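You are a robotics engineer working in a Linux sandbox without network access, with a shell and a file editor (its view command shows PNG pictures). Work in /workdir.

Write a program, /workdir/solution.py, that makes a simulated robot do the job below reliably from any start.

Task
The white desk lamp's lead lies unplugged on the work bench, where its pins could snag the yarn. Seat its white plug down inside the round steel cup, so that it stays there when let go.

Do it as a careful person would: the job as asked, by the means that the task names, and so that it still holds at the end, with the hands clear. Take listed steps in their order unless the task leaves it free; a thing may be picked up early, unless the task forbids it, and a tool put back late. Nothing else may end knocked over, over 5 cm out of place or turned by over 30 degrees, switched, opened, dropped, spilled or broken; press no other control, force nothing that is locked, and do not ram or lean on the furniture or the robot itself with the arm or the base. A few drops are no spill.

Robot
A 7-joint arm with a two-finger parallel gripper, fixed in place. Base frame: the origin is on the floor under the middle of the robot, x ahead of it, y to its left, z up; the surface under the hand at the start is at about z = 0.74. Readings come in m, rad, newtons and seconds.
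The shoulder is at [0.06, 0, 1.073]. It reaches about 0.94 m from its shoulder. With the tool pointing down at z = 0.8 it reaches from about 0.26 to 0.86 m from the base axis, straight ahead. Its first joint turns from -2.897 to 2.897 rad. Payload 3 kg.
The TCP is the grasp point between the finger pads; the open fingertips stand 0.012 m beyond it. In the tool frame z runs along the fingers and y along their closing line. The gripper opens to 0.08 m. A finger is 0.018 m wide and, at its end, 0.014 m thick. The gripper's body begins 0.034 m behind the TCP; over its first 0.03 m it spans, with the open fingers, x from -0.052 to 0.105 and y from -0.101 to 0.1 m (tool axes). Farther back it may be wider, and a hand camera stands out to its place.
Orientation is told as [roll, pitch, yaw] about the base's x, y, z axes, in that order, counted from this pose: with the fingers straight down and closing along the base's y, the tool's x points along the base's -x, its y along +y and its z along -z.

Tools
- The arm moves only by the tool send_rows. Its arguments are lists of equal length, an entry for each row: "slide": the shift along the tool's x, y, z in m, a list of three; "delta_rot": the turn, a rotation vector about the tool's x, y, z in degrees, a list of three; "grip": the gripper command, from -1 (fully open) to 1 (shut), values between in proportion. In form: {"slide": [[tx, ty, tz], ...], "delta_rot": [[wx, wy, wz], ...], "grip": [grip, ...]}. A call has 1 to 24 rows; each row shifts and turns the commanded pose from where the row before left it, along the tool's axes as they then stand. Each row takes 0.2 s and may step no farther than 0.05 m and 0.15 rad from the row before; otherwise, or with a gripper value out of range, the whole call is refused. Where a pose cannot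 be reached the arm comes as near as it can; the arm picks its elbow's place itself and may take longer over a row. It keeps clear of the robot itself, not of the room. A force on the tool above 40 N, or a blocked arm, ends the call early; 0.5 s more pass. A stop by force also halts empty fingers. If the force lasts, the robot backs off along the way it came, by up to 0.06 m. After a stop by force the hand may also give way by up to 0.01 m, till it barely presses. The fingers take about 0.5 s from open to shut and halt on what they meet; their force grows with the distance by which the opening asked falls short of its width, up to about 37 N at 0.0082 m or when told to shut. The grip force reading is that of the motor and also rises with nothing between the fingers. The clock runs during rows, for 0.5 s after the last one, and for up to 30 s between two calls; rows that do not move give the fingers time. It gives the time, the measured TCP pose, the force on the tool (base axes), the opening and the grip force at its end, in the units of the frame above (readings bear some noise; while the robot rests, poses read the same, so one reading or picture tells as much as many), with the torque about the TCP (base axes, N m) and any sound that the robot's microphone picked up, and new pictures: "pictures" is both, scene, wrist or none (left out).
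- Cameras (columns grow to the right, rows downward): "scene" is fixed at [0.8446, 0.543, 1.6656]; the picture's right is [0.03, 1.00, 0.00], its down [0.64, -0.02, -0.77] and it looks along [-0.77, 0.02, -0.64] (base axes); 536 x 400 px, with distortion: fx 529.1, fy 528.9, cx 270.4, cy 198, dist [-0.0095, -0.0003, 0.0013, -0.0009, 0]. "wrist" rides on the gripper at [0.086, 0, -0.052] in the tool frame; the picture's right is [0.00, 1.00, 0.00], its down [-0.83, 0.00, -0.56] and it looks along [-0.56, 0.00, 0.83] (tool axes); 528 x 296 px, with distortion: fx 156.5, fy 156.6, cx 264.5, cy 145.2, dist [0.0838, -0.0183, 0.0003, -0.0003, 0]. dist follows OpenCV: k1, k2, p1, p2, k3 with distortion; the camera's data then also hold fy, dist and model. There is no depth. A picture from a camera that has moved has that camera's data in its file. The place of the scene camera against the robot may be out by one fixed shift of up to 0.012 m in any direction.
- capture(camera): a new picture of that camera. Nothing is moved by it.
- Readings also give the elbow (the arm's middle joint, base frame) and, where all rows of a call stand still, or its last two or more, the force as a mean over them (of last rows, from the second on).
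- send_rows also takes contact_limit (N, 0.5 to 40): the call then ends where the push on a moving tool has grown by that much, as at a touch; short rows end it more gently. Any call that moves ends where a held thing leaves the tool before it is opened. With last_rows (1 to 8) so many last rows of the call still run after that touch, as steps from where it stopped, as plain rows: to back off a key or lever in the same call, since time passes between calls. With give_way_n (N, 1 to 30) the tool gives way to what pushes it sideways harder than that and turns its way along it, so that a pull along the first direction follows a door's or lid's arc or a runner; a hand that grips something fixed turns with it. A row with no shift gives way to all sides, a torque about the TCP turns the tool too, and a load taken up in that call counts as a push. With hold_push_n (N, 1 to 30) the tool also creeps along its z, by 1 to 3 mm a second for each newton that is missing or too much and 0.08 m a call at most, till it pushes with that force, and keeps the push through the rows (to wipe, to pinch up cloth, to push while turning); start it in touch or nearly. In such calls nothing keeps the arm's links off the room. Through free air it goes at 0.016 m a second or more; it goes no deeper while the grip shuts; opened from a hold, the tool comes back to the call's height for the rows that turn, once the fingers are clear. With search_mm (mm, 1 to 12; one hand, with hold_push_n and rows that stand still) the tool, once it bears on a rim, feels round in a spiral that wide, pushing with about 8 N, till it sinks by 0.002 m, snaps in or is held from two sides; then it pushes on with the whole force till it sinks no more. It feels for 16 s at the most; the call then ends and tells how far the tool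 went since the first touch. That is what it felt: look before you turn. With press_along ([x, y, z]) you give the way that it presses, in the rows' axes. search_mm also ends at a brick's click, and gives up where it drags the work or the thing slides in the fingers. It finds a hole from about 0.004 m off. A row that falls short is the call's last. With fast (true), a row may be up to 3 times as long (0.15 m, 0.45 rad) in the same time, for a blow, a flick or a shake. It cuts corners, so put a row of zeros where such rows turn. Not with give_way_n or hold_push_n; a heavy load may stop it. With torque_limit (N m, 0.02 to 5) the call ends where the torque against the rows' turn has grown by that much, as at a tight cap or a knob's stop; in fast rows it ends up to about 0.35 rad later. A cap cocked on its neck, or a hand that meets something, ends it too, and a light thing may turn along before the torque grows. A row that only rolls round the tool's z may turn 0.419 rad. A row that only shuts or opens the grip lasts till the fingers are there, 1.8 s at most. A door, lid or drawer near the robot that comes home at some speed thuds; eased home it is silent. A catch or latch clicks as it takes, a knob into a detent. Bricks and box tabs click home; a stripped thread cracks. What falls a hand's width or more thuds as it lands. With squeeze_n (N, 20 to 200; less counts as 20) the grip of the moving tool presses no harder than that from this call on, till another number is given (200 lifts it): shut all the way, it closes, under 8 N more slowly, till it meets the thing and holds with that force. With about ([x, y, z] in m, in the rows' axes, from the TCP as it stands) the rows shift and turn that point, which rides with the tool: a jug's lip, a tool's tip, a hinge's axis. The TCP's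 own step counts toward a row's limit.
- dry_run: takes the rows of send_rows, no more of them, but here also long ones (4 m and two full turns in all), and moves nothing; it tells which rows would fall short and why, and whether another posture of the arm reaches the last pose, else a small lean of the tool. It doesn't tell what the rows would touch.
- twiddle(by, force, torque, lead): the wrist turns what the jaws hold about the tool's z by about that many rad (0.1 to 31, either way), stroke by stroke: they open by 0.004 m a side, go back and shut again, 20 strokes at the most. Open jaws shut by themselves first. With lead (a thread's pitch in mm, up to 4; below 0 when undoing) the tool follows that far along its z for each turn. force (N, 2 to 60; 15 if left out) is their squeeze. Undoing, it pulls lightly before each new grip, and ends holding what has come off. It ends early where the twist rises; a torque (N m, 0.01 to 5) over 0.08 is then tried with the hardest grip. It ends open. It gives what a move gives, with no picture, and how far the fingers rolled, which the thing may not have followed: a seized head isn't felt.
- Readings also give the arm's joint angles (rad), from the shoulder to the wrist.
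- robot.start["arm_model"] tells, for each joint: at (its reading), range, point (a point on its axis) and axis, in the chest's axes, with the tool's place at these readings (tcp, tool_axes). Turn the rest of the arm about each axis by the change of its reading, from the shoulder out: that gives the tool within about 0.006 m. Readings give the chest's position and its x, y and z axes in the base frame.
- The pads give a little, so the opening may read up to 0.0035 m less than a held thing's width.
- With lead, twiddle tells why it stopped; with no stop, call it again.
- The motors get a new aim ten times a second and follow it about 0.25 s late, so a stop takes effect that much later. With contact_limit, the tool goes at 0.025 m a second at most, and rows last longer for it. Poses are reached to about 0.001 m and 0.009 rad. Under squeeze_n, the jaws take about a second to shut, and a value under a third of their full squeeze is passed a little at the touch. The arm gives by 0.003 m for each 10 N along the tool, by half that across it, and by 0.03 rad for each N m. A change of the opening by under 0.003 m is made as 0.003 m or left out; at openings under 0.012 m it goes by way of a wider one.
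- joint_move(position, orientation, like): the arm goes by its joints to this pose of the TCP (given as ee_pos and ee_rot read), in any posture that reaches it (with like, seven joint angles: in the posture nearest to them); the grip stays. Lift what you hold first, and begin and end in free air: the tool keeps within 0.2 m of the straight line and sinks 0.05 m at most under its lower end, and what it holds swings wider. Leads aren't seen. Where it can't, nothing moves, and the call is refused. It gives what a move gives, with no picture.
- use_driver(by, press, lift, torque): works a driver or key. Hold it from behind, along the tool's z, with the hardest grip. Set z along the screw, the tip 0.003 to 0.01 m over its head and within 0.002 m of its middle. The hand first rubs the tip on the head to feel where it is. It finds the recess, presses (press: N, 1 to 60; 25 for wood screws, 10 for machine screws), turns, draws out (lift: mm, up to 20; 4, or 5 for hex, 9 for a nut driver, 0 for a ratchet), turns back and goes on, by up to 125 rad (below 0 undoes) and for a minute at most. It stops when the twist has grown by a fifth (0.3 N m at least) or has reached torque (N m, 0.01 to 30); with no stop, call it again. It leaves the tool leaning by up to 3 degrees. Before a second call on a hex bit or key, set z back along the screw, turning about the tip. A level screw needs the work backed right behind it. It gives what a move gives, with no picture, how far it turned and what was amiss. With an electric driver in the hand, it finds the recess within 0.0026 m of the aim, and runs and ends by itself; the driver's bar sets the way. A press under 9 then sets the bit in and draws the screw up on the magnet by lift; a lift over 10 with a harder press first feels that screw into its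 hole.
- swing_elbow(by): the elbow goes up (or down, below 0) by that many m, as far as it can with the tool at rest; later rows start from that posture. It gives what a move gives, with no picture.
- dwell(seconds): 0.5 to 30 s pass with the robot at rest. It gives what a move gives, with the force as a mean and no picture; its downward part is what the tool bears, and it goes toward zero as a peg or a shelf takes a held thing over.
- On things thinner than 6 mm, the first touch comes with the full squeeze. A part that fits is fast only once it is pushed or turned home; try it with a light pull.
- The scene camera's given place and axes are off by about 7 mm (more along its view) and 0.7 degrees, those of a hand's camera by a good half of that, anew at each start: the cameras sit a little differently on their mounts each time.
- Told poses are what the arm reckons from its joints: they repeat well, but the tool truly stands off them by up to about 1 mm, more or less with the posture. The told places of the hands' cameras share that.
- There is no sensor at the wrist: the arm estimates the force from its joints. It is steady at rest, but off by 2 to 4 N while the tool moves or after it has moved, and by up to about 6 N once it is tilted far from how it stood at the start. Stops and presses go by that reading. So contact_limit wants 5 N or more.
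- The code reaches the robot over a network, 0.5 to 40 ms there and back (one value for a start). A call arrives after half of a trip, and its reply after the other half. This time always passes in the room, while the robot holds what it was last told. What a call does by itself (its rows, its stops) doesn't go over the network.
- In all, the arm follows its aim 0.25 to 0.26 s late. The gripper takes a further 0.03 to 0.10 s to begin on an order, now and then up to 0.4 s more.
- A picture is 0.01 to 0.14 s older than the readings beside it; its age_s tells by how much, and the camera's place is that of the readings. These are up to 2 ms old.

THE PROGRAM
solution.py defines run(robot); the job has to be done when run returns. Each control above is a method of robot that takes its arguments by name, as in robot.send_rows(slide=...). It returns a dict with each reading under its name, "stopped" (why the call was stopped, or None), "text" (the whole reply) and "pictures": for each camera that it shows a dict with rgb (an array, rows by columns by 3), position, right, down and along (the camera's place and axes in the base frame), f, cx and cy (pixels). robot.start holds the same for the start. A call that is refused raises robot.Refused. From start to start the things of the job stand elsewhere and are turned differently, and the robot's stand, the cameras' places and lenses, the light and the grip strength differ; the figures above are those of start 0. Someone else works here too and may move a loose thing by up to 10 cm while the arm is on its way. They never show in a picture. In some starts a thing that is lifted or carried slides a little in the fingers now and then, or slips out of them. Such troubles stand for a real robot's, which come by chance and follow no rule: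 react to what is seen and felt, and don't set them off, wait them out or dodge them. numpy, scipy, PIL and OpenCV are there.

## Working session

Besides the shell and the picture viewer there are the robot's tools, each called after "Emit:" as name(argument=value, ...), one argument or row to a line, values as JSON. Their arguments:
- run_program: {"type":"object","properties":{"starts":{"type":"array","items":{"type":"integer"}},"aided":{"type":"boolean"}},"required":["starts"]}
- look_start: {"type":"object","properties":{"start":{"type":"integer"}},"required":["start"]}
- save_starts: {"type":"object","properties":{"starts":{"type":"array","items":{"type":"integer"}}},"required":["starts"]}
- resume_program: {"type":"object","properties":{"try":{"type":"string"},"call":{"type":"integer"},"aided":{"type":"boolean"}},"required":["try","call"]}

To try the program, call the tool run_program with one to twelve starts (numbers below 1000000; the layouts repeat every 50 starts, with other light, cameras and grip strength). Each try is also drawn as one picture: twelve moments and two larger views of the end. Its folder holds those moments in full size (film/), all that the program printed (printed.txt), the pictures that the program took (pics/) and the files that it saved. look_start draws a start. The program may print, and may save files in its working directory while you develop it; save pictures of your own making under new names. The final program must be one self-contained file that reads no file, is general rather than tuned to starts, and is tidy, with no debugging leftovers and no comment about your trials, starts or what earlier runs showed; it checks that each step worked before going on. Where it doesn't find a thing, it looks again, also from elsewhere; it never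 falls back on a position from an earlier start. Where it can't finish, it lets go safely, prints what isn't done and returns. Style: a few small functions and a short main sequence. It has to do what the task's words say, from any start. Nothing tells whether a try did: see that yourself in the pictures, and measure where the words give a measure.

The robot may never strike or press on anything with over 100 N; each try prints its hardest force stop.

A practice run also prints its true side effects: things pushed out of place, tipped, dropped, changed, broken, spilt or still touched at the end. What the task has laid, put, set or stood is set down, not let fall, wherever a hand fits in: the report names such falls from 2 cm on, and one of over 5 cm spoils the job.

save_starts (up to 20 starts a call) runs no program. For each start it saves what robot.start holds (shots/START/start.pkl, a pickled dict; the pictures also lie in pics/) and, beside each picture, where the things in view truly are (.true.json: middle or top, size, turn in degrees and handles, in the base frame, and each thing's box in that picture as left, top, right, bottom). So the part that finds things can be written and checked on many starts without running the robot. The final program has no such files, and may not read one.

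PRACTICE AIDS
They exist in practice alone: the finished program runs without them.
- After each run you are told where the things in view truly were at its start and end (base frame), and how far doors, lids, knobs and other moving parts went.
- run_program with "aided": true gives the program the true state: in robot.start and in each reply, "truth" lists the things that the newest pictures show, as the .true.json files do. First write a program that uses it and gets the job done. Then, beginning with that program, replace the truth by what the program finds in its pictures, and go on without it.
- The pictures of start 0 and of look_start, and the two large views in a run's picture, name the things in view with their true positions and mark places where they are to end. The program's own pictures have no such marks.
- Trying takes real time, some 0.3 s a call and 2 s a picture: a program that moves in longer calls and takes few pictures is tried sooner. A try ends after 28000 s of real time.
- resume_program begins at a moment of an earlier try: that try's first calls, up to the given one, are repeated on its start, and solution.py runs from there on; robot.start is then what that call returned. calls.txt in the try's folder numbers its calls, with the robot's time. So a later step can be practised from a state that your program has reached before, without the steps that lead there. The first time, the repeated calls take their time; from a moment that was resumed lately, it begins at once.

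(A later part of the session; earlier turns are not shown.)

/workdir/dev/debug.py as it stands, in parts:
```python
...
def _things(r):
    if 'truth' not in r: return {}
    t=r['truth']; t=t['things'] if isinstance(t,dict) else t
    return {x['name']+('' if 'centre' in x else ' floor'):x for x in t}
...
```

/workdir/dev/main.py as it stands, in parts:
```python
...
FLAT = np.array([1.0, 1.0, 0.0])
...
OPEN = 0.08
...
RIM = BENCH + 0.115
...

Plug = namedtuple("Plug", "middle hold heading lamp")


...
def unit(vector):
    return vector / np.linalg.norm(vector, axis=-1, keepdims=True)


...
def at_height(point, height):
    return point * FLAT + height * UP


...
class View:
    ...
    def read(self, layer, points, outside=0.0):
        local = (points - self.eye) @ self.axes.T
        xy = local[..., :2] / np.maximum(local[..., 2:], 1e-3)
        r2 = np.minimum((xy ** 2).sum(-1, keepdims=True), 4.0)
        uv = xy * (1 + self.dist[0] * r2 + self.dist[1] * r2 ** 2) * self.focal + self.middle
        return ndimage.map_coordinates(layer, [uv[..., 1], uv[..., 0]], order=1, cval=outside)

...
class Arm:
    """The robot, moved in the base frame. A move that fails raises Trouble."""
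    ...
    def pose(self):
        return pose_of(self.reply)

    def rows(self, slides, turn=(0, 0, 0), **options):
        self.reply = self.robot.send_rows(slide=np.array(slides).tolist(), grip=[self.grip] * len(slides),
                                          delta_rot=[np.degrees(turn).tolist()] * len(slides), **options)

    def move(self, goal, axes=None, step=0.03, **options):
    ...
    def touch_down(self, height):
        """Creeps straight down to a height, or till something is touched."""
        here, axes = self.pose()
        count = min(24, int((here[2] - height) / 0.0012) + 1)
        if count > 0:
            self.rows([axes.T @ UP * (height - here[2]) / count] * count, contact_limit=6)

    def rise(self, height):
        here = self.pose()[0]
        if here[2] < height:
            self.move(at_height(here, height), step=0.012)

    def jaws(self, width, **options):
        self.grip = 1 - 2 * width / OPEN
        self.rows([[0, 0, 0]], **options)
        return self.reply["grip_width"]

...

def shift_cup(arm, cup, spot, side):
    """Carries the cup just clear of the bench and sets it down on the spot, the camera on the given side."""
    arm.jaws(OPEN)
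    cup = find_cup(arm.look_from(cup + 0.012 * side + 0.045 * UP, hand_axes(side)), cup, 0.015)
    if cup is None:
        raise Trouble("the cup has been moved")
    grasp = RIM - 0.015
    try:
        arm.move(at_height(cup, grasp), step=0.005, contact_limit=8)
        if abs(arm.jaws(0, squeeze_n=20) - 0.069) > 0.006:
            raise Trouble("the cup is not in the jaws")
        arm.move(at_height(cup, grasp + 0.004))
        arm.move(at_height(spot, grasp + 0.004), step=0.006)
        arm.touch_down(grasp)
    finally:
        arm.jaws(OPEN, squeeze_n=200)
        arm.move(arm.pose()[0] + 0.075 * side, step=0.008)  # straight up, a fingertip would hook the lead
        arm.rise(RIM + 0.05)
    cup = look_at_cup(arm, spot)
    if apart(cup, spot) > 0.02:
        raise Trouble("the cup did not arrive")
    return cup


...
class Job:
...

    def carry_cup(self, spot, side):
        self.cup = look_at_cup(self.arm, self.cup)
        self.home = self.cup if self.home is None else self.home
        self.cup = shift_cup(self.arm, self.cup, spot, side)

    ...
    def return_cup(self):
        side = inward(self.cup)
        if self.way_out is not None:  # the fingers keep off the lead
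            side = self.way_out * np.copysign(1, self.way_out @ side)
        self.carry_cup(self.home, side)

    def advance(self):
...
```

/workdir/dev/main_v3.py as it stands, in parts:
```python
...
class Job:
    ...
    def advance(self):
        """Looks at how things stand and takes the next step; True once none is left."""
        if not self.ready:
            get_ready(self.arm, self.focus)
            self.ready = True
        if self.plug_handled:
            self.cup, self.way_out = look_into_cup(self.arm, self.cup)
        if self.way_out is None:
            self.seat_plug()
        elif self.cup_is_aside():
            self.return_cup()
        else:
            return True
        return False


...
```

View /workdir/tmp/v.png

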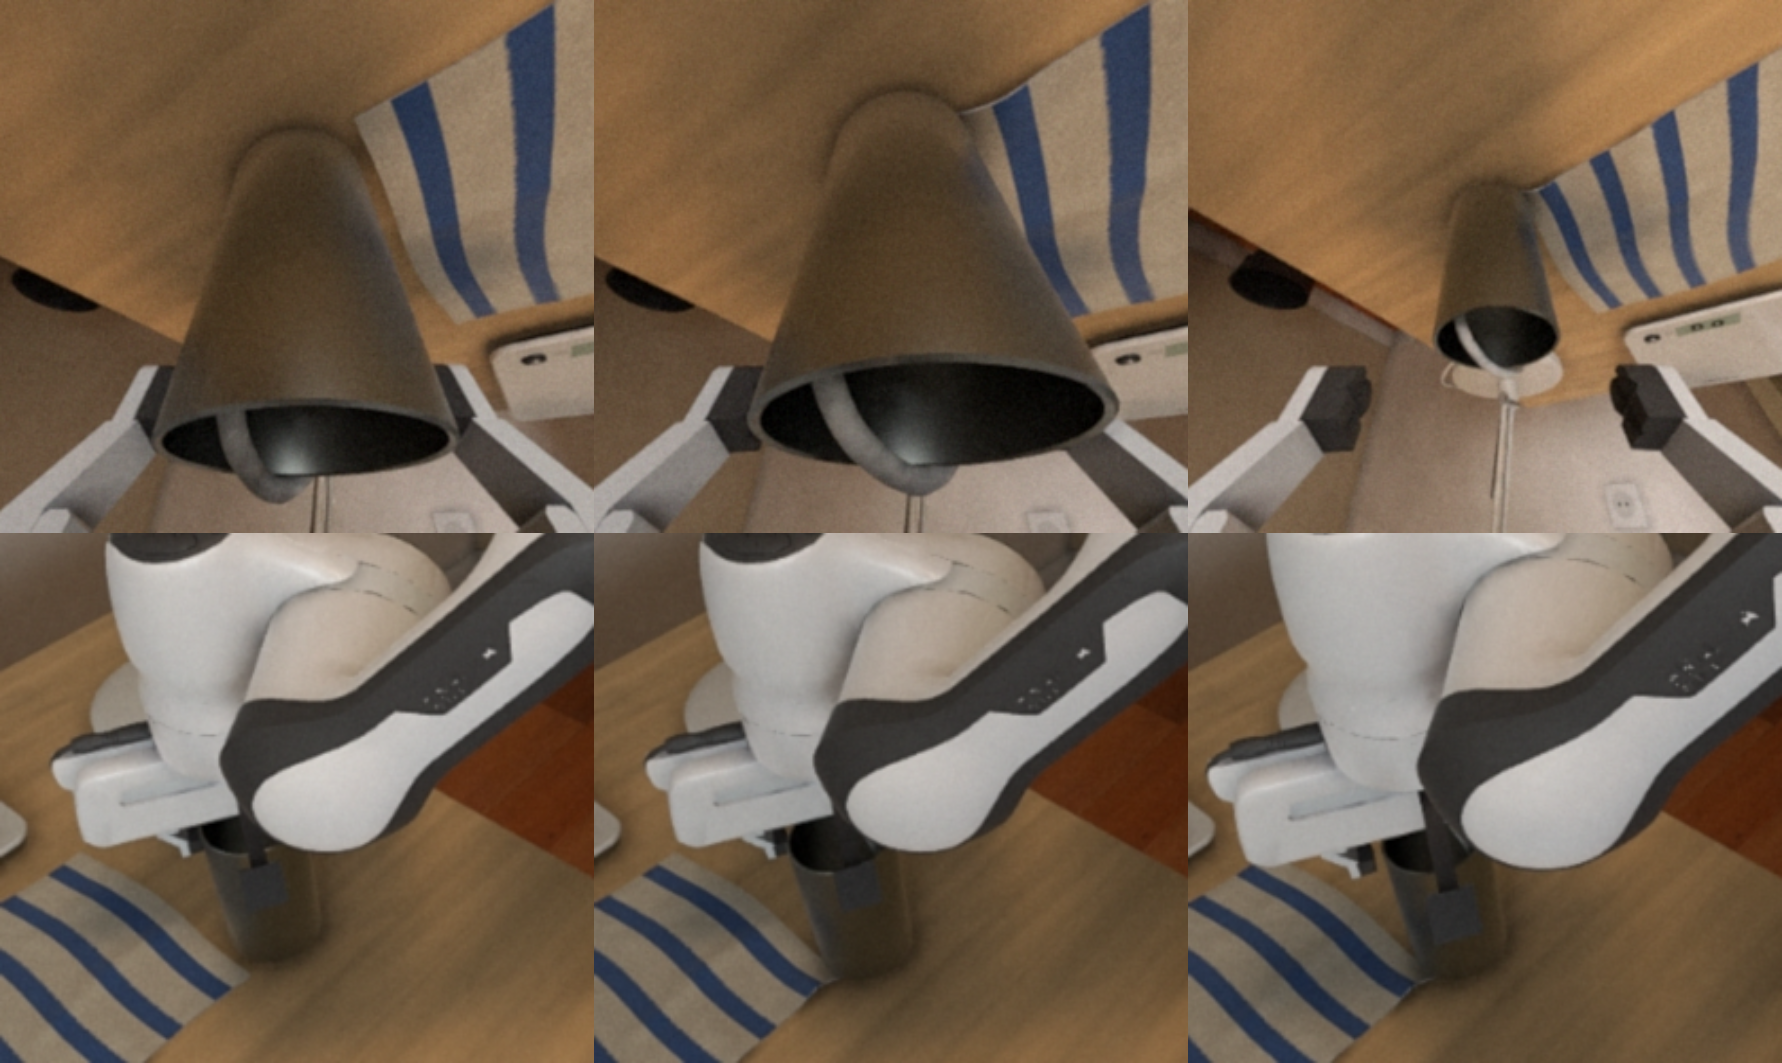

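```bash
cd /workdir && cat > dev/exp13.py <<'E'

def run(robot):
    arm=Arm(robot); arm.grip=-1.0
    def show(tag):
        st=arm.reply.get('stopped')
        arm.rows([[0,0,0]],pictures='both'); T=_things(arm.reply)
        _print(tag,arm.reply['ee_pos'],arm.reply['grip_width'],arm.reply['gripper_force'],arm.reply['wrist_force'],str(st)[:30],{k[-4:]:(v.get('centre'),v.get('yaw'),v.get('tilt')) for k,v in T.items() if k in('steel cup','desk lamp plug')})
    show('down')
    cup=arm.pose()[0]; spot=np.array([0.0038,0.7011,0]); grasp=RIM-0.015
    arm.jaws(0,squeeze_n=20); show('shut')
    arm.move(at_height(cup,grasp+0.004)); show('lift')
    for k in (1,2,3):
        arm.move(at_height(cup+(spot-cup)*k/3,grasp+0.004),step=0.006); show('carry')
    arm.touch_down(grasp); show('touch')
    arm.jaws(OPEN,squeeze_n=200); show('open')
E
cat dev/main.py dev/debug.py dev/exp13.py > solution.py; awk '$2>96 && $2<106' runs/048_start170465/calls.txt
```

```text
68 96.5 s send_rows
69 97.2 s send_rows
70 98.0 s send_rows
71 99.7 s send_rows
72 100.4 s send_rows
73 103.5 s send_rows
74 104.8 s send_rows
75 105.6 s send_rows
```

Emit:
resume_program(
  try="048_start170465",
  call=73,
  aided=true,
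)

```text
start 170465: the program ran to its end; ended at 119 s after 15 calls; force stops 0; side effects: none; picture: runs/050_start170465/film.png
truly, at the start (base frame, m): desk lamp plug middle [0.11, 0.784, 0.761], turned 2.0 degrees; steel cup top [0.002, 0.702, 0.744], turned -87.0 degrees
truly, at the end (base frame, m): steel cup top [-0.013, 0.685, 0.744], turned -74.0 degrees; steel cup middle [-0.013, 0.685, 0.798], turned -74.0 degrees; desk lamp cord middle [0.073, 0.816, 0.781]; woven sample middle [-0.148, 0.777, 0.741], its own corners [[-0.256, 0.671, 0.742], [-0.044, 0.676, 0.742], [-0.043, 0.876, 0.741], [-0.26, 0.871, 0.741]], 100% lying open; desk lamp middle [0.024, 0.945, 0.968], turned -85.0 degrees; yarn scale tare button middle [-0.085, 0.934, 0.759], slid to -0.0 (shut 0.0, open 0.002); yarn scale middle [-0.14, 1.02, 0.749], turned 0.0 degrees
truly, parts that move: yarn scale tare button slides from 0 (shut) to 2 (open) mm: -0 at the start, -0 to -0 on the way, -0 at the end; desk lamp switch slides from 0 (shut) to 2 (open) mm: -0 at the start, -0 to -0 on the way, -0 at the end
down [-0.0253, 0.6186, 0.8401] 0.0799 0.0 [-0.9, -0.3, -0.2] None {' cup': ([-0.026, 0.619, 0.798], -87.0, 0)}
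shut [-0.0254, 0.619, 0.8393] 0.0694 18.9 [-0.9, 0.3, -0.5] None {' cup': ([-0.026, 0.619, 0.798], -87.0, 0)}
lift [-0.0253, 0.6189, 0.844] 0.0694 19.9 [-2.1, -1.7, -2.5] None {' cup': ([-0.026, 0.619, 0.803], -87.0, 0)}
carry [-0.0153, 0.6456, 0.8448] 0.0686 20.1 [-1.1, -1.3, 0.1] None {' cup': ([-0.02, 0.639, 0.798], -91.0, 0)}
carry [-0.0061, 0.674, 0.8448] 0.0686 19.3 [-2.3, -1.2, 1.7] None {' cup': ([-0.011, 0.668, 0.798], -91.0, 0)}
carry [0.0038, 0.7009, 0.8444] 0.0686 19.9 [-1.4, -1.3, 4.7] None {' cup': ([0.0, 0.695, 0.798], -91.0, 0)}
touch [0.0035, 0.7011, 0.8442] 0.0686 19.8 [-1.1, -0.4, 0.4] stopped in row 4: the force on {' cup': ([-0.001, 0.695, 0.798], -91.0, 0)}
open [0.0042, 0.7005, 0.8443] 0.0797 0.1 [0.3, 0.5, -0.3] None {' cup': ([-0.013, 0.685, 0.798], -74.0, 0)}
```

```bash
cd /workdir && grep -H "touch_down shift_cup" runs/*/dbg.txt | cut -c1-150; grep -l "shift_cup" runs/*/dbg.txt | wc -l;  grep -l "shift_cup" runs/*/dbg.txt | sed 's/.*start//;s/\/.*//' | sort -n | uniq | tr '\n' ' '
```

```text
runs/023_start0/dbg.txt:    ! touch_down shift_cup t 107.1 [0.1449, 0.6443, 0.8426] F [1.7, -1.7, 0.0] w 0.0695 stopped in row 4: the force on the too
runs/023_start15/dbg.txt:    ! touch_down shift_cup t 23.1 [-0.027, 0.6115, 0.8444] F [-0.3, -0.1, 0.1] w 0.0687 stopped in row 4: the force on the to
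runs/023_start29/dbg.txt:    ! touch_down shift_cup t 22.1 [-0.0086, 0.5235, 0.8404] F [-0.8, 1.0, -0.4] w 0.0696 stopped in row 4: the force on the t
runs/025_start2/dbg.txt:    ! touch_down shift_cup t 24.5 [0.1277, 0.5837, 0.8438] F [0.6, 1.8, -0.4] w 0.0694 stopped in row 4: the force on the tool
runs/026_start55/dbg.txt:    ! touch_down shift_cup t 22.6 [0.0952, 0.5591, 0.8443] F [0.8, 0.1, -0.6] w 0.068 stopped in row 4: the force on the tool
runs/026_start55/dbg.txt:    ! touch_down shift_cup t 92.0 [0.115, 0.6579, 0.8457] F [1.9, -2.0, 1.9] w 0.0695 stopped in row 5: the force on the tool
runs/028_start0/dbg.txt:    ! touch_down shift_cup t 37.6 [0.1248, 0.5144, 0.8407] F [1.4, -0.6, 0.1] w 0.0676 stopped in row 4: the force on the tool
runs/028_start0/dbg.txt:    ! touch_down shift_cup t 111.0 [0.1457, 0.6452, 0.8454] F [1.7, -3.0, 0.8] w 0.0676 stopped in row 5: the force on the too
runs/028_start0/dbg.txt:    ! touch_down shift_cup t 134.2 [0.1452, 0.6454, 0.8422] F [0.5, -0.4, -0.5] w 0.068 stopped in row 4: the force on the too
runs/028_start105/dbg.txt:    ! touch_down shift_cup t 95.9 [0.1176, 0.6619, 0.8423] F [-2.2, -0.6, 1.4] w 0.0678 stopped in row 5: the force on the t
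runs/028_start55/dbg.txt:    ! touch_down shift_cup t 22.1 [0.0949, 0.5579, 0.845] F [-1.3, -0.7, 0.6] w 0.0684 stopped in row 4: the force on the too
runs/030_start0/dbg.txt:    ! touch_down shift_cup t 121.8 [0.113, 0.6352, 0.8456] F [1.2, -1.2, -0.4] w 0.0046 stopped in row 5: the force on the too
runs/030_start27/dbg.txt:    ! touch_down shift_cup t 103.8 [0.0501, 0.6022, 0.8468] F [1.3, -1.7, -1.2] w 0.0048 stopped in row 5: the force on the t
runs/033_start0/dbg.txt:    ! touch_down shift_cup t 111.8 [0.0672, 0.4335, 0.8399] F [-0.8, -1.9, 1.0] w 0.0676 stopped in row 5: the force on the to
runs/033_start105/dbg.txt:    ! touch_down shift_cup t 22.4 [0.0875, 0.5526, 0.8459] F [-0.5, 1.3, 1.6] w 0.069 stopped in row 4: the force on the too
runs/033_start52/dbg.txt:    ! touch_down shift_cup t 134.8 [0.1185, 0.515, 0.8455] F [-1.4, -0.6, 1.4] w 0.0691 stopped in row 4: the force on the to
runs/033_start52/dbg.txt:    ! touch_down shift_cup t 320.5 [0.1496, 0.7248, 0.8451] F [-0.2, -3.3, 1.4] w 0.0695 stopped in row 5: the force on the t
runs/033_start55/dbg.txt:    ! touch_down shift_cup t 93.5 [0.1156, 0.6594, 0.8449] F [-0.4, -0.6, 0.3] w 0.0688 stopped in row 5: the force on the to
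runs/034_start52/dbg.txt:    ! touch_down shift_cup t 38.9 [0.129, 0.6036, 0.8444] F [-0.5, -0.4, 2.1] w 0.0687 stopped in row 4: the force on the too
runs/034_start52/dbg.txt:    ! touch_down shift_cup t 110.8 [0.1486, 0.724, 0.8443] F [-0.7, -2.0, 2.4] w 0.0689 stopped in row 4: the force on the to
runs/034_start64/dbg.txt:    ! touch_down shift_cup t 19.7 [0.041, 0.5091, 0.8404] F [-2.0, 0.8, 0.8] w 0.0696 stopped in row 5: the force on the tool
runs/035_start27/dbg.txt:    ! touch_down shift_cup t 184.8 [0.0766, 0.539, 0.8447] F [0.5, -0.9, 2.1] w 0.0696 stopped in row 4: the force on the too
runs/035_start27/dbg.txt:    ! touch_down shift_cup t 224.1 [-0.1961, 0.433, 0.8431] F [1.7, 0.1, -1.0] w 0.0548 stopped in row 1: the held thing left
runs/035_start3/dbg.txt:    ! touch_down shift_cup t 86.1 [-0.1545, 0.4442, 0.8403] F [-0.6, -0.1, 0.0] w 0.0688 stopped in row 5: the force on the to
runs/037_start27/dbg.txt:    ! touch_down shift_cup t 105.8 [-0.096, 0.4544, 0.8408] F [1.1, -1.8, -1.9] w 0.0684 stopped in row 3: the force on the t
runs/037_start27/dbg.txt:    ! touch_down shift_cup t 267.7 [0.0252, 0.4338, 0.8408] F [1.0, -1.9, 0.1] w 0.0692 stopped in row 4: the force on the to
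runs/037_start27/dbg.txt:    ! touch_down shift_cup t 427.5 [-0.1919, 0.4345, 0.8445] F [0.5, -2.0, 0.6] w 0.0681 stopped in row 4: the force on the t
runs/037_start3/dbg.txt:    ! touch_down shift_cup t 86.5 [0.1277, 0.4227, 0.8402] F [0.9, 0.3, -0.2] w 0.0688 stopped in row 5: the force on the tool
runs/037_start3/dbg.txt:    ! touch_down shift_cup t 175.3 [0.0569, 0.5325, 0.8403] F [0.4, -0.9, -0.2] w 0.0694 stopped in row 4: the force on the to
runs/038_start27/dbg.txt:    ! touch_down shift_cup t 22.2 [0.0741, 0.5453, 0.8404] F [1.0, -0.9, -0.3] w 0.0681 stopped in row 4: the force on the to
runs/038_start27/dbg.txt:    ! touch_down shift_cup t 106.2 [-0.106, 0.4536, 0.8446] F [1.2, -1.7, -1.7] w 0.0681 stopped in row 3: the force on the t
runs/038_start27/dbg.txt:    ! touch_down shift_cup t 242.5 [0.0734, 0.6254, 0.8453] F [0.1, -0.2, -0.3] w 0.0692 stopped in row 4: the force on the t
runs/039_start19/dbg.txt:    ! touch_down shift_cup t 150.7 [0.2525, 0.4066, 0.8406] F [-1.0, 2.5, 0.8] w 0.0688 stopped in row 4: the force on the to
runs/048_start1005/dbg.txt:    ! touch_down shift_cup t 23.4 [0.0847, 0.5499, 0.8439] F [-0.3, 1.3, -0.2] w 0.069 stopped in row 4: the force on the t
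runs/048_start170465/dbg.txt:    ! touch_down shift_cup t 36.7 [-0.0258, 0.6142, 0.8446] F [-0.4, 0.6, 2.0] w 0.0682 stopped in row 4: the force on th
runs/048_start170465/dbg.txt:    ! touch_down shift_cup t 110.7 [0.0036, 0.7014, 0.8447] F [-2.4, -2.0, -0.6] w 0.0686 stopped in row 5: the force on 
61
0 2 3 4 5 8 9 13 14 15 19 22 27 29 51 52 55 58 64 65 100 101 102 105 108 115 1005 1015 170465 
```

```bash
cd /workdir && cat > dev/exp13.py <<'E'

def run(robot):
    arm=Arm(robot); arm.grip=-1.0
    def show(tag):
        st=arm.reply.get('stopped')
        arm.rows([[0,0,0]],pictures='both'); T=_things(arm.reply)
        _print(tag,arm.reply['ee_pos'],arm.reply['grip_width'],arm.reply['gripper_force'],arm.reply['wrist_force'],str(st)[:30],{k[-4:]:(v.get('centre'),v.get('yaw'),v.get('tilt')) for k,v in T.items() if k in('steel cup','desk lamp plug','desk lamp')})
    show('down')
    cup=arm.pose()[0]; spot=np.array([0.0038,0.7011,0]); grasp=RIM-0.015
    arm.jaws(0,squeeze_n=20); show('shut')
    arm.move(at_height(cup,grasp+0.004)); show('lift')
    arm.move(at_height(spot+0.025*unit((spot-cup)*FLAT),grasp+0.004),step=0.006); show('past')
    arm.move(at_height(spot,grasp+0.004),step=0.006); show('carry')
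    arm.touch_down(grasp); show('touch')
    arm.jaws(OPEN,squeeze_n=200); show('open')
    arm.move(arm.pose()[0]+0.075*unit(arm.pose()[1][:,0]*FLAT),step=0.008); show('away')
    arm.rise(RIM+0.1); show('up')
E
cat dev/main.py dev/debug.py dev/exp13.py > solution.py
```

```text
(no output)
```

Emit:
resume_program(
  try="048_start170465",
  call=73,
  aided=true,
)

```text
start 170465: the program ran to its end; ended at 125 s after 17 calls; force stops 0; side effects: none; picture: runs/051_start170465/film.png
truly, at the start (base frame, m): desk lamp plug middle [0.11, 0.784, 0.761], turned 2.0 degrees; steel cup top [0.002, 0.702, 0.744], turned -87.0 degrees
truly, at the end (base frame, m): steel cup top [-0.005, 0.694, 0.744], turned -78.0 degrees; steel cup middle [-0.005, 0.694, 0.798], turned -78.0 degrees; desk lamp cord middle [0.075, 0.82, 0.781]; woven sample middle [-0.148, 0.777, 0.741], its own corners [[-0.256, 0.671, 0.742], [-0.039, 0.676, 0.741], [-0.043, 0.876, 0.741], [-0.26, 0.871, 0.741]], 100% lying open; pencil middle [-0.285, 0.75, 0.744], turned 88.0 degrees; desk lamp middle [0.024, 0.945, 0.968], turned -85.0 degrees; desk lamp switch middle [0.1, 0.905, 0.762], slid to -0.0 (shut 0.0, open 0.002); yarn scale tare button middle [-0.085, 0.934, 0.759], slid to -0.0 (shut 0.0, open 0.002); old warp slip middle [-0.375, 0.715, 0.74], its own corners [[-0.442, 0.683, 0.74], [-0.315, 0.672, 0.74], [-0.308, 0.747, 0.74], [-0.435, 0.758, 0.74]], 100% lying open; yarn scale middle [-0.14, 1.02, 0.749], turned 0.0 degrees
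truly, parts that move: desk lamp switch slides from 0 (shut) to 2 (open) mm: -0 at the start, -0 to -0 on the way, -0 at the end; yarn scale tare button slides from 0 (shut) to 2 (open) mm: -0 at the start, -0 to -0 on the way, -0 at the end
down [-0.0253, 0.6186, 0.8401] 0.0799 0.0 [-0.9, -0.3, -0.2] None {' cup': ([-0.026, 0.619, 0.798], -87.0, 0), 'lamp': ([0.024, 0.945, 0.968], -85.0, 0)}
shut [-0.0254, 0.619, 0.8393] 0.0694 18.9 [-0.9, 0.3, -0.5] None {' cup': ([-0.026, 0.619, 0.798], -87.0, 0), 'lamp': ([0.024, 0.945, 0.968], -85.0, 0)}
lift [-0.0253, 0.6189, 0.844] 0.0694 19.9 [-2.1, -1.7, -2.5] None {' cup': ([-0.026, 0.619, 0.803], -87.0, 0), 'lamp': ([0.024, 0.945, 0.968], -85.0, 0)}
past [0.0126, 0.7238, 0.8447] 0.0694 19.2 [0.2, -1.8, -1.4] None {' cup': ([0.012, 0.724, 0.803], -87.0, 0), 'lamp': ([0.024, 0.945, 0.968], -85.0, 0)}
carry [0.0038, 0.7008, 0.8443] 0.0694 19.8 [-1.4, -0.2, -1.7] None {' cup': ([0.003, 0.701, 0.803], -87.0, 0), 'lamp': ([0.024, 0.945, 0.968], -85.0, 0)}
touch [0.0035, 0.7007, 0.8396] 0.0694 19.0 [-0.8, -0.7, -3.2] None {' cup': ([0.003, 0.701, 0.798], -87.0, 0), 'lamp': ([0.024, 0.945, 0.968], -85.0, 0)}
open [0.0035, 0.7007, 0.8396] 0.0799 0.0 [0.3, 0.1, -0.4] None {' cup': ([-0.005, 0.694, 0.798], -78.0, 0), 'lamp': ([0.024, 0.945, 0.968], -85.0, 0)}
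away [-0.0365, 0.6382, 0.8387] 0.0799 0.1 [-1.4, 0.4, -1.0] None {' cup': ([-0.005, 0.694, 0.798], -78.0, 0), 'lamp': ([0.024, 0.945, 0.968], -85.0, 0)}
up [-0.0358, 0.6378, 0.9553] 0.0799 0.0 [-0.4, 1.5, -1.5] None {' cup': ([-0.005, 0.694, 0.798], -78.0, 0), 'lamp': ([0.024, 0.945, 0.968], -85.0, 0)}
```

```bash
cd /workdir && sed -i 's/spot+0.025\*unit/spot+0.045*unit/' dev/exp13.py && cat dev/main.py dev/debug.py dev/exp13.py > solution.py
```

```text
(no output)
```

Emit:
resume_program(
  try="048_start170465",
  call=73,
  aided=true,
)

```text
start 170465: the program ran to its end; ended at 126 s after 17 calls; force stops 0; side effects: none; picture: runs/052_start170465/film.png
truly, at the start (base frame, m): desk lamp plug middle [0.11, 0.784, 0.761], turned 2.0 degrees; steel cup top [0.002, 0.702, 0.744], turned -87.0 degrees
truly, at the end (base frame, m): steel cup top [0.002, 0.701, 0.744], turned -87.0 degrees; steel cup middle [0.002, 0.701, 0.798], turned -87.0 degrees; woven sample middle [-0.148, 0.777, 0.741], its own corners [[-0.256, 0.671, 0.742], [-0.039, 0.676, 0.741], [-0.043, 0.876, 0.741], [-0.26, 0.871, 0.741]], 100% lying open; desk lamp cord middle [0.078, 0.822, 0.78]; pencil middle [-0.285, 0.75, 0.744], turned 88.0 degrees; desk lamp middle [0.024, 0.945, 0.968], turned -85.0 degrees; desk lamp switch middle [0.1, 0.905, 0.762], slid to -0.0 (shut 0.0, open 0.002); yarn scale tare button middle [-0.085, 0.934, 0.759], slid to -0.0 (shut 0.0, open 0.002); old warp slip middle [-0.375, 0.715, 0.74], its own corners [[-0.442, 0.683, 0.74], [-0.315, 0.672, 0.74], [-0.308, 0.747, 0.74], [-0.435, 0.758, 0.74]], 100% lying open; yarn scale middle [-0.14, 1.02, 0.749], turned 0.0 degrees
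truly, parts that move: desk lamp switch slides from 0 (shut) to 2 (open) mm: -0 at the start, -0 to -0 on the way, -0 at the end; yarn scale tare button slides from 0 (shut) to 2 (open) mm: -0 at the start, -0 to -0 on the way, -0 at the end
down [-0.0253, 0.6186, 0.8401] 0.0799 0.0 [-0.9, -0.3, -0.2] None {' cup': ([-0.026, 0.619, 0.798], -87.0, 0), 'lamp': ([0.024, 0.945, 0.968], -85.0, 0)}
shut [-0.0253, 0.619, 0.8393] 0.0694 18.9 [-0.7, 0.3, -0.4] None {' cup': ([-0.026, 0.619, 0.798], -87.0, 0), 'lamp': ([0.024, 0.945, 0.968], -85.0, 0)}
lift [-0.0253, 0.6189, 0.844] 0.0694 19.9 [-2.2, -1.8, -2.6] None {' cup': ([-0.026, 0.619, 0.803], -87.0, 0), 'lamp': ([0.024, 0.945, 0.968], -85.0, 0)}
past [0.0187, 0.7441, 0.8438] 0.0694 19.2 [0.1, -1.0, -2.8] None {' cup': ([0.018, 0.744, 0.802], -87.0, 0), 'lamp': ([0.024, 0.945, 0.968], -85.0, 0)}
carry [0.0034, 0.7011, 0.8441] 0.0694 19.3 [0.9, -0.2, -1.6] None {' cup': ([0.003, 0.701, 0.803], -87.0, 0), 'lamp': ([0.024, 0.945, 0.968], -85.0, 0)}
touch [0.0036, 0.7011, 0.8405] 0.0694 19.5 [-0.4, -0.4, -1.8] None {' cup': ([0.003, 0.701, 0.799], -87.0, 0), 'lamp': ([0.024, 0.945, 0.968], -85.0, 0)}
open [0.0036, 0.7011, 0.8405] 0.0799 0.1 [0.3, 0.2, 0.4] None {' cup': ([0.002, 0.701, 0.798], -87.0, 0), 'lamp': ([0.024, 0.945, 0.968], -85.0, 0)}
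away [-0.0362, 0.6381, 0.8397] 0.0799 0.1 [-0.4, 0.7, -0.2] None {' cup': ([0.002, 0.701, 0.798], -87.0, 0), 'lamp': ([0.024, 0.945, 0.968], -85.0, 0)}
up [-0.036, 0.6375, 0.9551] 0.0799 0.0 [0.0, -0.6, 0.4] None {' cup': ([0.002, 0.701, 0.798], -87.0, 0), 'lamp': ([0.024, 0.945, 0.968], -85.0, 0)}
```

```bash
cd /workdir && python - <<'E'
s=open('dev/main.py').read()
def rep(o,n):
    global s
    assert s.count(o)==1,o
    s=s.replace(o,n)
rep('''
Plug = namedtuple''','''OVERRUN = 0.045  # the filled cup is carried this far past its place and back, or the bent lead would push it off

Plug = namedtuple''')
rep("def shift_cup(arm, cup, spot, side):","def shift_cup(arm, cup, spot, side, overrun):")
rep('''        arm.move(at_height(cup, grasp + 0.004))
        arm.move(at_height(spot, grasp + 0.004), step=0.006)
''','''        for point in (cup, spot - overrun * side, spot):
            arm.move(at_height(point, grasp + 0.004), step=0.006)
''')
rep("def carry_cup(self, spot, side):","def carry_cup(self, spot, side, overrun=0.0):")
rep("self.cup = shift_cup(self.arm, self.cup, spot, side)","self.cup = shift_cup(self.arm, self.cup, spot, side, overrun)")
rep('''        if self.way_out is not None:  # the fingers keep off the lead
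            side = self.way_out * np.copysign(1, self.way_out @ side)
        self.carry_cup(self.home, side)
''','''        if self.way_out is None:
            self.carry_cup(self.home, side)
        else:  # the fingers keep off the lead
            self.carry_cup(self.home, self.way_out * np.copysign(1, self.way_out @ side), OVERRUN)
''')
open('dev/main.py','w').write(s)
E
awk 'length>120' dev/main.py; sed -n 38,48p dev/main.py; cp dev/main.py dev/main_v6.py; cat dev/main.py dev/debug.py > solution.py
```

```text
HOLD_AT = 0.094  # along the lead, from the middle of the plug
HANG = (0.016, 0.072)  # the held plug's middle: to the camera's side of the TCP, and under it
PLUG_FOOT = 0.029  # from the hanging plug's middle down to its lowest corner
CARRY = RIM + HANG[1] + PLUG_FOOT + 0.025  # the TCP's height at which the plug clears the cup
HAND_ROOM = 0.17  # from the pinch to the cup's middle
PULL = 0.45  # the plug can be taken this far from its place before the lead would tip the lamp
BOW = 0.6  # turn of the hand over the cup, so that slack lead lies in one bow towards the bench's middle
OVERRUN = 0.045  # the filled cup is carried this far past its place and back, or the bent lead would push it off

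Plug = namedtuple("Plug", "middle hold heading lamp")
```

Emit:
run_program(
  starts=[170465,21451,523358,7300,48802,1027,1029,1032,1033,1034,1037,1045],
  aided=true,
)

```text
start 170465: the program ran to its end; ended at 110 s after 79 calls; force stops 0; side effects: none; picture: runs/053_start170465/film.png
truly, at the start (base frame, m): desk lamp plug middle [0.11, 0.784, 0.761], turned 2.0 degrees; steel cup top [0.002, 0.702, 0.744], turned -87.0 degrees
truly, at the end (base frame, m): desk lamp plug middle [0.005, 0.697, 0.793], turned 103.0 degrees; steel cup top [-0.002, 0.694, 0.744], turned -89.0 degrees; steel cup middle [-0.002, 0.694, 0.798], turned -89.0 degrees; desk lamp cord middle [0.073, 0.821, 0.779]; desk lamp middle [0.022, 0.948, 0.968], turned -87.0 degrees; woven sample middle [-0.148, 0.777, 0.741], its own corners [[-0.256, 0.671, 0.742], [-0.039, 0.676, 0.741], [-0.043, 0.876, 0.741], [-0.26, 0.871, 0.741]], 100% lying open; desk lamp switch middle [0.096, 0.905, 0.762], slid to -0.0 (shut 0.0, open 0.002); yarn scale tare button middle [-0.085, 0.934, 0.759], slid to -0.0 (shut 0.0, open 0.002); pencil middle [-0.285, 0.75, 0.744], turned 88.0 degrees; yarn scale middle [-0.14, 1.02, 0.749], turned 0.0 degrees; old warp slip middle [-0.375, 0.715, 0.74], its own corners [[-0.442, 0.683, 0.74], [-0.315, 0.672, 0.74], [-0.308, 0.747, 0.74], [-0.435, 0.758, 0.74]], 100% lying open
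truly, parts that move: yarn scale tare button slides from 0 (shut) to 2 (open) mm: -0 at the start, -0 to -0 on the way, -0 at the end; desk lamp switch slides from 0 (shut) to 2 (open) mm: -0 at the start, -0 to -0 on the way, -0 at the end; tool drawer slides from 0 (shut) to 300 (open) mm: 0 at the start, 0 to 0 on the way, 0 at the end
The plug is in the cup.

start 21451: the program ran to its end; ended at 113 s after 80 calls; force stops 0; side effects: none; picture: runs/053_start21451/film.png
truly, at the start (base frame, m): desk lamp plug middle [0.06, 0.834, 0.761], turned 2.0 degrees; steel cup top [-0.007, 0.749, 0.744], turned -178.0 degrees
truly, at the end (base frame, m): desk lamp plug middle [-0.003, 0.753, 0.794], turned 120.0 degrees; steel cup middle [-0.008, 0.748, 0.798], turned -179.0 degrees; desk lamp cord middle [0.036, 0.872, 0.78]; desk lamp middle [-0.025, 0.998, 0.968], turned -88.0 degrees; desk lamp switch middle [0.049, 0.954, 0.762], slid to -0.0 (shut 0.0, open 0.002); woven sample middle [-0.198, 0.827, 0.741], its own corners [[-0.306, 0.721, 0.742], [-0.089, 0.726, 0.741], [-0.093, 0.926, 0.741], [-0.31, 0.921, 0.741]], 100% lying open; yarn scale tare button middle [-0.135, 0.984, 0.759], slid to -0.0 (shut 0.0, open 0.002); pencil middle [-0.335, 0.8, 0.744], turned 88.0 degrees; yarn scale middle [-0.19, 1.07, 0.749], turned 0.0 degrees
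truly, parts that move: yarn scale tare button slides from 0 (shut) to 2 (open) mm: -0 at the start, -0 to -0 on the way, -0 at the end; desk lamp switch slides from 0 (shut) to 2 (open) mm: -0 at the start, -0 to -0 on the way, -0 at the end; tool drawer slides from 0 (shut) to 300 (open) mm: 0 at the start, 0 to 0 on the way, 0 at the end
The plug is in the cup.

start 523358: the program ran to its end; ended at 108 s after 78 calls; force stops 0; side effects: none; picture: runs/053_start523358/film.png
truly, at the start (base frame, m): desk lamp plug middle [0.11, 0.784, 0.761], turned 2.0 degrees; steel cup top [0.152, 0.613, 0.744], turned -81.0 degrees; steel cup middle [0.152, 0.613, 0.798], turned -81.0 degrees
truly, at the end (base frame, m): desk lamp plug middle [0.156, 0.618, 0.79], turned 138.0 degrees; steel cup middle [0.153, 0.612, 0.798], turned -81.0 degrees; desk lamp cord middle [0.132, 0.758, 0.784]; desk lamp middle [0.036, 0.957, 0.968], turned -101.0 degrees; desk lamp switch middle [0.099, 0.898, 0.762], slid to -0.0 (shut 0.0, open 0.002); woven sample middle [-0.148, 0.777, 0.741], its own corners [[-0.256, 0.671, 0.742], [-0.039, 0.676, 0.741], [-0.043, 0.876, 0.741], [-0.26, 0.871, 0.741]], 100% lying open; yarn scale tare button middle [-0.085, 0.934, 0.759], slid to -0.0 (shut 0.0, open 0.002)
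truly, parts that move: yarn scale tare button slides from 0 (shut) to 2 (open) mm: -0 at the start, -0 to -0 on the way, -0 at the end; desk lamp switch slides from 0 (shut) to 2 (open) mm: -0 at the start, -0 to -0 on the way, -0 at the end
The plug is in the cup.

start 7300: the program ran to its end; ended at 111 s after 80 calls; force stops 0; side effects: none; picture: runs/053_start7300/film.png
truly, at the start (base frame, m): desk lamp plug middle [0.11, 0.739, 0.761], turned 1.0 degrees; steel cup top [0.145, 0.645, 0.744], turned -174.0 degrees; steel cup middle [0.145, 0.645, 0.798], turned -174.0 degrees
truly, at the end (base frame, m): desk lamp plug middle [0.149, 0.65, 0.795], turned 131.0 degrees; steel cup middle [0.145, 0.645, 0.798], turned -174.0 degrees; desk lamp cord middle [0.134, 0.77, 0.781]; desk lamp middle [0.03, 0.897, 0.968], turned -81.0 degrees; desk lamp switch middle [0.108, 0.862, 0.762], slid to -0.0 (shut 0.0, open 0.002); yarn scale tare button middle [-0.085, 0.884, 0.759], slid to -0.0 (shut 0.0, open 0.002); woven sample middle [-0.148, 0.727, 0.741], its own corners [[-0.256, 0.621, 0.742], [-0.039, 0.626, 0.741], [-0.043, 0.826, 0.741], [-0.26, 0.821, 0.741]], 100% lying open
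truly, parts that move: yarn scale tare button slides from 0 (shut) to 2 (open) mm: -0 at the start, -0 to -0 on the way, -0 at the end; desk lamp switch slides from 0 (shut) to 2 (open) mm: -0 at the start, -0 to -0 on the way, -0 at the end
The plug is in the cup.

start 48802: the program ran to its end; ended at 112 s after 82 calls; force stops 0; side effects: none; picture: runs/053_start48802/film.png
truly, at the start (base frame, m): desk lamp plug middle [0.11, 0.834, 0.761], turned 2.0 degrees; steel cup top [0.148, 0.725, 0.744], turned -165.0 degrees
truly, at the end (base frame, m): desk lamp plug middle [0.152, 0.729, 0.793], turned 129.0 degrees; steel cup middle [0.148, 0.723, 0.798], turned -165.0 degrees; desk lamp cord middle [0.134, 0.857, 0.781]; desk lamp middle [0.025, 0.993, 0.968], turned -82.0 degrees; desk lamp switch middle [0.103, 0.957, 0.762], slid to -0.0 (shut 0.0, open 0.002); woven sample middle [-0.148, 0.827, 0.741], its own corners [[-0.256, 0.721, 0.742], [-0.039, 0.726, 0.741], [-0.043, 0.926, 0.741], [-0.26, 0.921, 0.741]], 100% lying open; yarn scale tare button middle [-0.085, 0.984, 0.759], slid to -0.0 (shut 0.0, open 0.002)
truly, parts that move: yarn scale tare button slides from 0 (shut) to 2 (open) mm: -0 at the start, -0 to -0 on the way, -0 at the end; desk lamp switch slides from 0 (shut) to 2 (open) mm: -0 at the start, -0 to -0 on the way, -0 at the end
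The plug is in the cup.

start 1027: the program ran to its end; ended at 106 s after 79 calls; force stops 0; side effects: none; picture: runs/053_start1027/film.png
truly, at the start (base frame, m): desk lamp plug middle [0.06, 0.784, 0.761], turned 2.0 degrees
truly, at the end (base frame, m): desk lamp plug middle [0.076, 0.631, 0.791], turned 126.0 degrees; steel cup middle [0.072, 0.626, 0.798], turned -37.0 degrees; desk lamp cord middle [0.076, 0.783, 0.782]; desk lamp middle [-0.024, 0.947, 0.968], turned -86.0 degrees; desk lamp switch middle [0.052, 0.905, 0.762], slid to -0.0 (shut 0.0, open 0.002); woven sample middle [-0.198, 0.777, 0.741], its own corners [[-0.306, 0.671, 0.742], [-0.089, 0.676, 0.741], [-0.093, 0.876, 0.741], [-0.31, 0.871, 0.741]], 100% lying open; yarn scale tare button middle [-0.135, 0.934, 0.759], slid to -0.0 (shut 0.0, open 0.002)
truly, parts that move: desk lamp switch slides from 0 (shut) to 2 (open) mm: -0 at the start, -0 to -0 on the way, -0 at the end; yarn scale tare button slides from 0 (shut) to 2 (open) mm: -0 at the start, -0 to -0 on the way, -0 at the end
The plug is in the cup.

start 1029: the program ran to its end; ended at 109 s after 77 calls; force stops 0; side effects: none; picture: runs/053_start1029/film.png
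truly, at the start (base frame, m): desk lamp plug middle [0.06, 0.734, 0.761], turned 2.0 degrees; steel cup top [0.008, 0.605, 0.744], turned 134.0 degrees; steel cup middle [0.008, 0.605, 0.798], turned 134.0 degrees
truly, at the end (base frame, m): desk lamp plug middle [0.013, 0.608, 0.792], turned 120.0 degrees; steel cup top [0.008, 0.603, 0.744], turned 134.0 degrees; steel cup middle [0.008, 0.603, 0.798], turned 134.0 degrees; desk lamp cord middle [0.047, 0.748, 0.78]; desk lamp middle [-0.022, 0.898, 0.968], turned -89.0 degrees; desk lamp switch middle [0.051, 0.853, 0.762], slid to -0.0 (shut 0.0, open 0.002); woven sample middle [-0.198, 0.727, 0.741], its own corners [[-0.306, 0.621, 0.742], [-0.089, 0.626, 0.741], [-0.093, 0.826, 0.741], [-0.31, 0.821, 0.741]], 100% lying open; yarn scale tare button middle [-0.135, 0.884, 0.759], slid to -0.0 (shut 0.0, open 0.002); pencil middle [-0.335, 0.7, 0.744], turned 88.0 degrees; yarn scale middle [-0.19, 0.97, 0.749], turned 0.0 degrees
truly, parts that move: yarn scale tare button slides from 0 (shut) to 2 (open) mm: -0 at the start, -0 to -0 on the way, -0 at the end; tool drawer slides from 0 (shut) to 300 (open) mm: 0 at the start, 0 to 0 on the way, 0 at the end; desk lamp switch slides from 0 (shut) to 2 (open) mm: -0 at the start, -0 to -0 on the way, -0 at the end
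The plug is in the cup.

start 1032: the program ran to its end; ended at 108 s after 80 calls; force stops 0; side effects: none; picture: runs/053_start1032/film.png
truly, at the start (base frame, m): desk lamp plug middle [0.11, 0.784, 0.761], turned 2.0 degrees; steel cup middle [0.062, 0.658, 0.798], turned 71.0 degrees
truly, at the end (base frame, m): desk lamp plug middle [0.064, 0.652, 0.793], turned 110.0 degrees; steel cup middle [0.058, 0.649, 0.798], turned 69.0 degrees; desk lamp cord middle [0.101, 0.795, 0.78]; desk lamp middle [0.033, 0.952, 0.968], turned -90.0 degrees; desk lamp switch middle [0.105, 0.905, 0.762], slid to -0.0 (shut 0.0, open 0.002); woven sample middle [-0.148, 0.777, 0.741], its own corners [[-0.256, 0.671, 0.742], [-0.039, 0.676, 0.741], [-0.043, 0.876, 0.741], [-0.26, 0.871, 0.741]], 100% lying open; yarn scale tare button middle [-0.085, 0.934, 0.759], slid to -0.0 (shut 0.0, open 0.002); pencil middle [-0.285, 0.75, 0.744], turned 88.0 degrees; yarn scale middle [-0.14, 1.02, 0.749], turned 0.0 degrees
truly, parts that move: yarn scale tare button slides from 0 (shut) to 2 (open) mm: -0 at the start, -0 to -0 on the way, -0 at the end; desk lamp switch slides from 0 (shut) to 2 (open) mm: -0 at the start, -0 to -0 on the way, -0 at the end
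The plug is in the cup.

start 1033: the program ran to its end; ended at 109 s after 81 calls; force stops 0; side effects: none; picture: runs/053_start1033/film.png
truly, at the start (base frame, m): desk lamp plug middle [0.11, 0.834, 0.761], turned 2.0 degrees; steel cup top [0.057, 0.685, 0.744], turned 59.0 degrees
truly, at the end (base frame, m): desk lamp plug middle [0.063, 0.689, 0.791], turned 121.0 degrees; steel cup top [0.057, 0.684, 0.744], turned 59.0 degrees; steel cup middle [0.057, 0.684, 0.798], turned 59.0 degrees; desk lamp cord middle [0.098, 0.837, 0.781]; desk lamp middle [0.028, 1.0, 0.968], turned -90.0 degrees; desk lamp switch middle [0.1, 0.953, 0.762], slid to -0.0 (shut 0.0, open 0.002); woven sample middle [-0.148, 0.827, 0.741], its own corners [[-0.256, 0.721, 0.742], [-0.039, 0.726, 0.741], [-0.043, 0.926, 0.741], [-0.26, 0.921, 0.741]], 100% lying open; yarn scale tare button middle [-0.085, 0.984, 0.759], slid to -0.0 (shut 0.0, open 0.002); pencil middle [-0.285, 0.8, 0.744], turned 88.0 degrees
truly, parts that move: yarn scale tare button slides from 0 (shut) to 2 (open) mm: -0 at the start, -0 to -0 on the way, -0 at the end; tool drawer slides from 0 (shut) to 300 (open) mm: 0 at the start, 0 to 0 on the way, 0 at the end; desk lamp switch slides from 0 (shut) to 2 (open) mm: -0 at the start, -0 to -0 on the way, -0 at the end
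The plug is in the cup.

start 1034: the program ran to its end; ended at 126 s after 91 calls; force stops 0; side effects: none; picture: runs/053_start1034/film.png
truly, at the start (base frame, m): desk lamp plug middle [0.16, 0.734, 0.761], turned 2.0 degrees; steel cup top [0.095, 0.63, 0.744], turned -70.0 degrees
truly, at the end (base frame, m): desk lamp plug middle [0.102, 0.633, 0.793], turned 112.0 degrees; steel cup top [0.096, 0.63, 0.744], turned -70.0 degrees; steel cup middle [0.096, 0.63, 0.798], turned -70.0 degrees; desk lamp cord middle [0.139, 0.761, 0.78]; desk lamp middle [0.072, 0.898, 0.968], turned -88.0 degrees; desk lamp switch middle [0.146, 0.854, 0.762], slid to -0.0 (shut 0.0, open 0.002); woven sample middle [-0.098, 0.727, 0.741], its own corners [[-0.206, 0.621, 0.742], [0.011, 0.626, 0.741], [0.007, 0.826, 0.741], [-0.21, 0.821, 0.741]], 100% lying open; yarn scale tare button middle [-0.035, 0.884, 0.759], slid to -0.0 (shut 0.0, open 0.002); pencil middle [-0.235, 0.7, 0.744], turned 88.0 degrees; yarn scale middle [-0.09, 0.97, 0.749], turned 0.0 degrees
truly, parts that move: yarn scale tare button slides from 0 (shut) to 2 (open) mm: -0 at the start, -0 to -0 on the way, -0 at the end; desk lamp switch slides from 0 (shut) to 2 (open) mm: -0 at the start, -0 to -0 on the way, -0 at the end; tool drawer slides from 0 (shut) to 300 (open) mm: 0 at the start, 0 to 0 on the way, 0 at the end
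The plug is in the cup.

start 1037: the program ran to its end; ended at 112 s after 80 calls; force stops 0; side effects: none; picture: runs/053_start1037/film.png
truly, at the start (base frame, m): desk lamp plug middle [0.11, 0.834, 0.761], turned 2.0 degrees; steel cup top [0.132, 0.681, 0.744], turned 0.0 degrees; steel cup middle [0.132, 0.681, 0.798], turned 0.0 degrees
truly, at the end (base frame, m): desk lamp plug middle [0.136, 0.686, 0.791], turned 134.0 degrees; steel cup top [0.132, 0.68, 0.744], turned 0.0 degrees; steel cup middle [0.132, 0.68, 0.798], turned 0.0 degrees; desk lamp cord middle [0.127, 0.827, 0.783]; desk lamp middle [0.039, 1.009, 0.968], turned -97.0 degrees; desk lamp switch middle [0.105, 0.953, 0.762], slid to -0.0 (shut 0.0, open 0.002); woven sample middle [-0.148, 0.827, 0.741], its own corners [[-0.256, 0.721, 0.742], [-0.039, 0.726, 0.741], [-0.043, 0.926, 0.741], [-0.26, 0.921, 0.741]], 100% lying open; yarn scale tare button middle [-0.085, 0.984, 0.759], slid to -0.0 (shut 0.0, open 0.002)
truly, parts that move: yarn scale tare button slides from 0 (shut) to 2 (open) mm: -0 at the start, -0 to -0 on the way, -0 at the end; desk lamp switch slides from 0 (shut) to 2 (open) mm: -0 at the start, -0 to -0 on the way, -0 at the end; tool drawer slides from 0 (shut) to 300 (open) mm: 0 at the start, 0 to 0 on the way, 0 at the end
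The plug is in the cup.

start 1045: the program ran to its end; ended at 123 s after 91 calls; force stops 1, the hardest at 40 N; side effects: none; picture: runs/053_start1045/film.png
truly, at the start (base frame, m): desk lamp plug middle [0.11, 0.784, 0.761], turned 2.0 degrees; steel cup top [0.051, 0.637, 0.744], turned -139.0 degrees
truly, at the end (base frame, m): desk lamp plug middle [0.057, 0.639, 0.792], turned 118.0 degrees; steel cup middle [0.051, 0.635, 0.798], turned -139.0 degrees; desk lamp cord middle [0.099, 0.79, 0.781]; desk lamp middle [0.035, 0.955, 0.968], turned -91.0 degrees; desk lamp switch middle [0.107, 0.907, 0.762], slid to -0.0 (shut 0.0, open 0.002); woven sample middle [-0.148, 0.777, 0.741], its own corners [[-0.256, 0.671, 0.742], [-0.039, 0.676, 0.741], [-0.043, 0.876, 0.741], [-0.26, 0.871, 0.741]], 100% lying open; yarn scale tare button middle [-0.085, 0.934, 0.759], slid to -0.0 (shut 0.0, open 0.002); pencil middle [-0.285, 0.75, 0.744], turned 88.0 degrees
truly, parts that move: yarn scale tare button slides from 0 (shut) to 2 (open) mm: -0 at the start, -0 to -0 on the way, -0 at the end; tool drawer slides from 0 (shut) to 300 (open) mm: 0 at the start, 0 to 0 on the way, 0 at the end; desk lamp switch slides from 0 (shut) to 2 (open) mm: -0 at the start, -0 to -0 on the way, -0 at the end
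The plug is in the cup.
```

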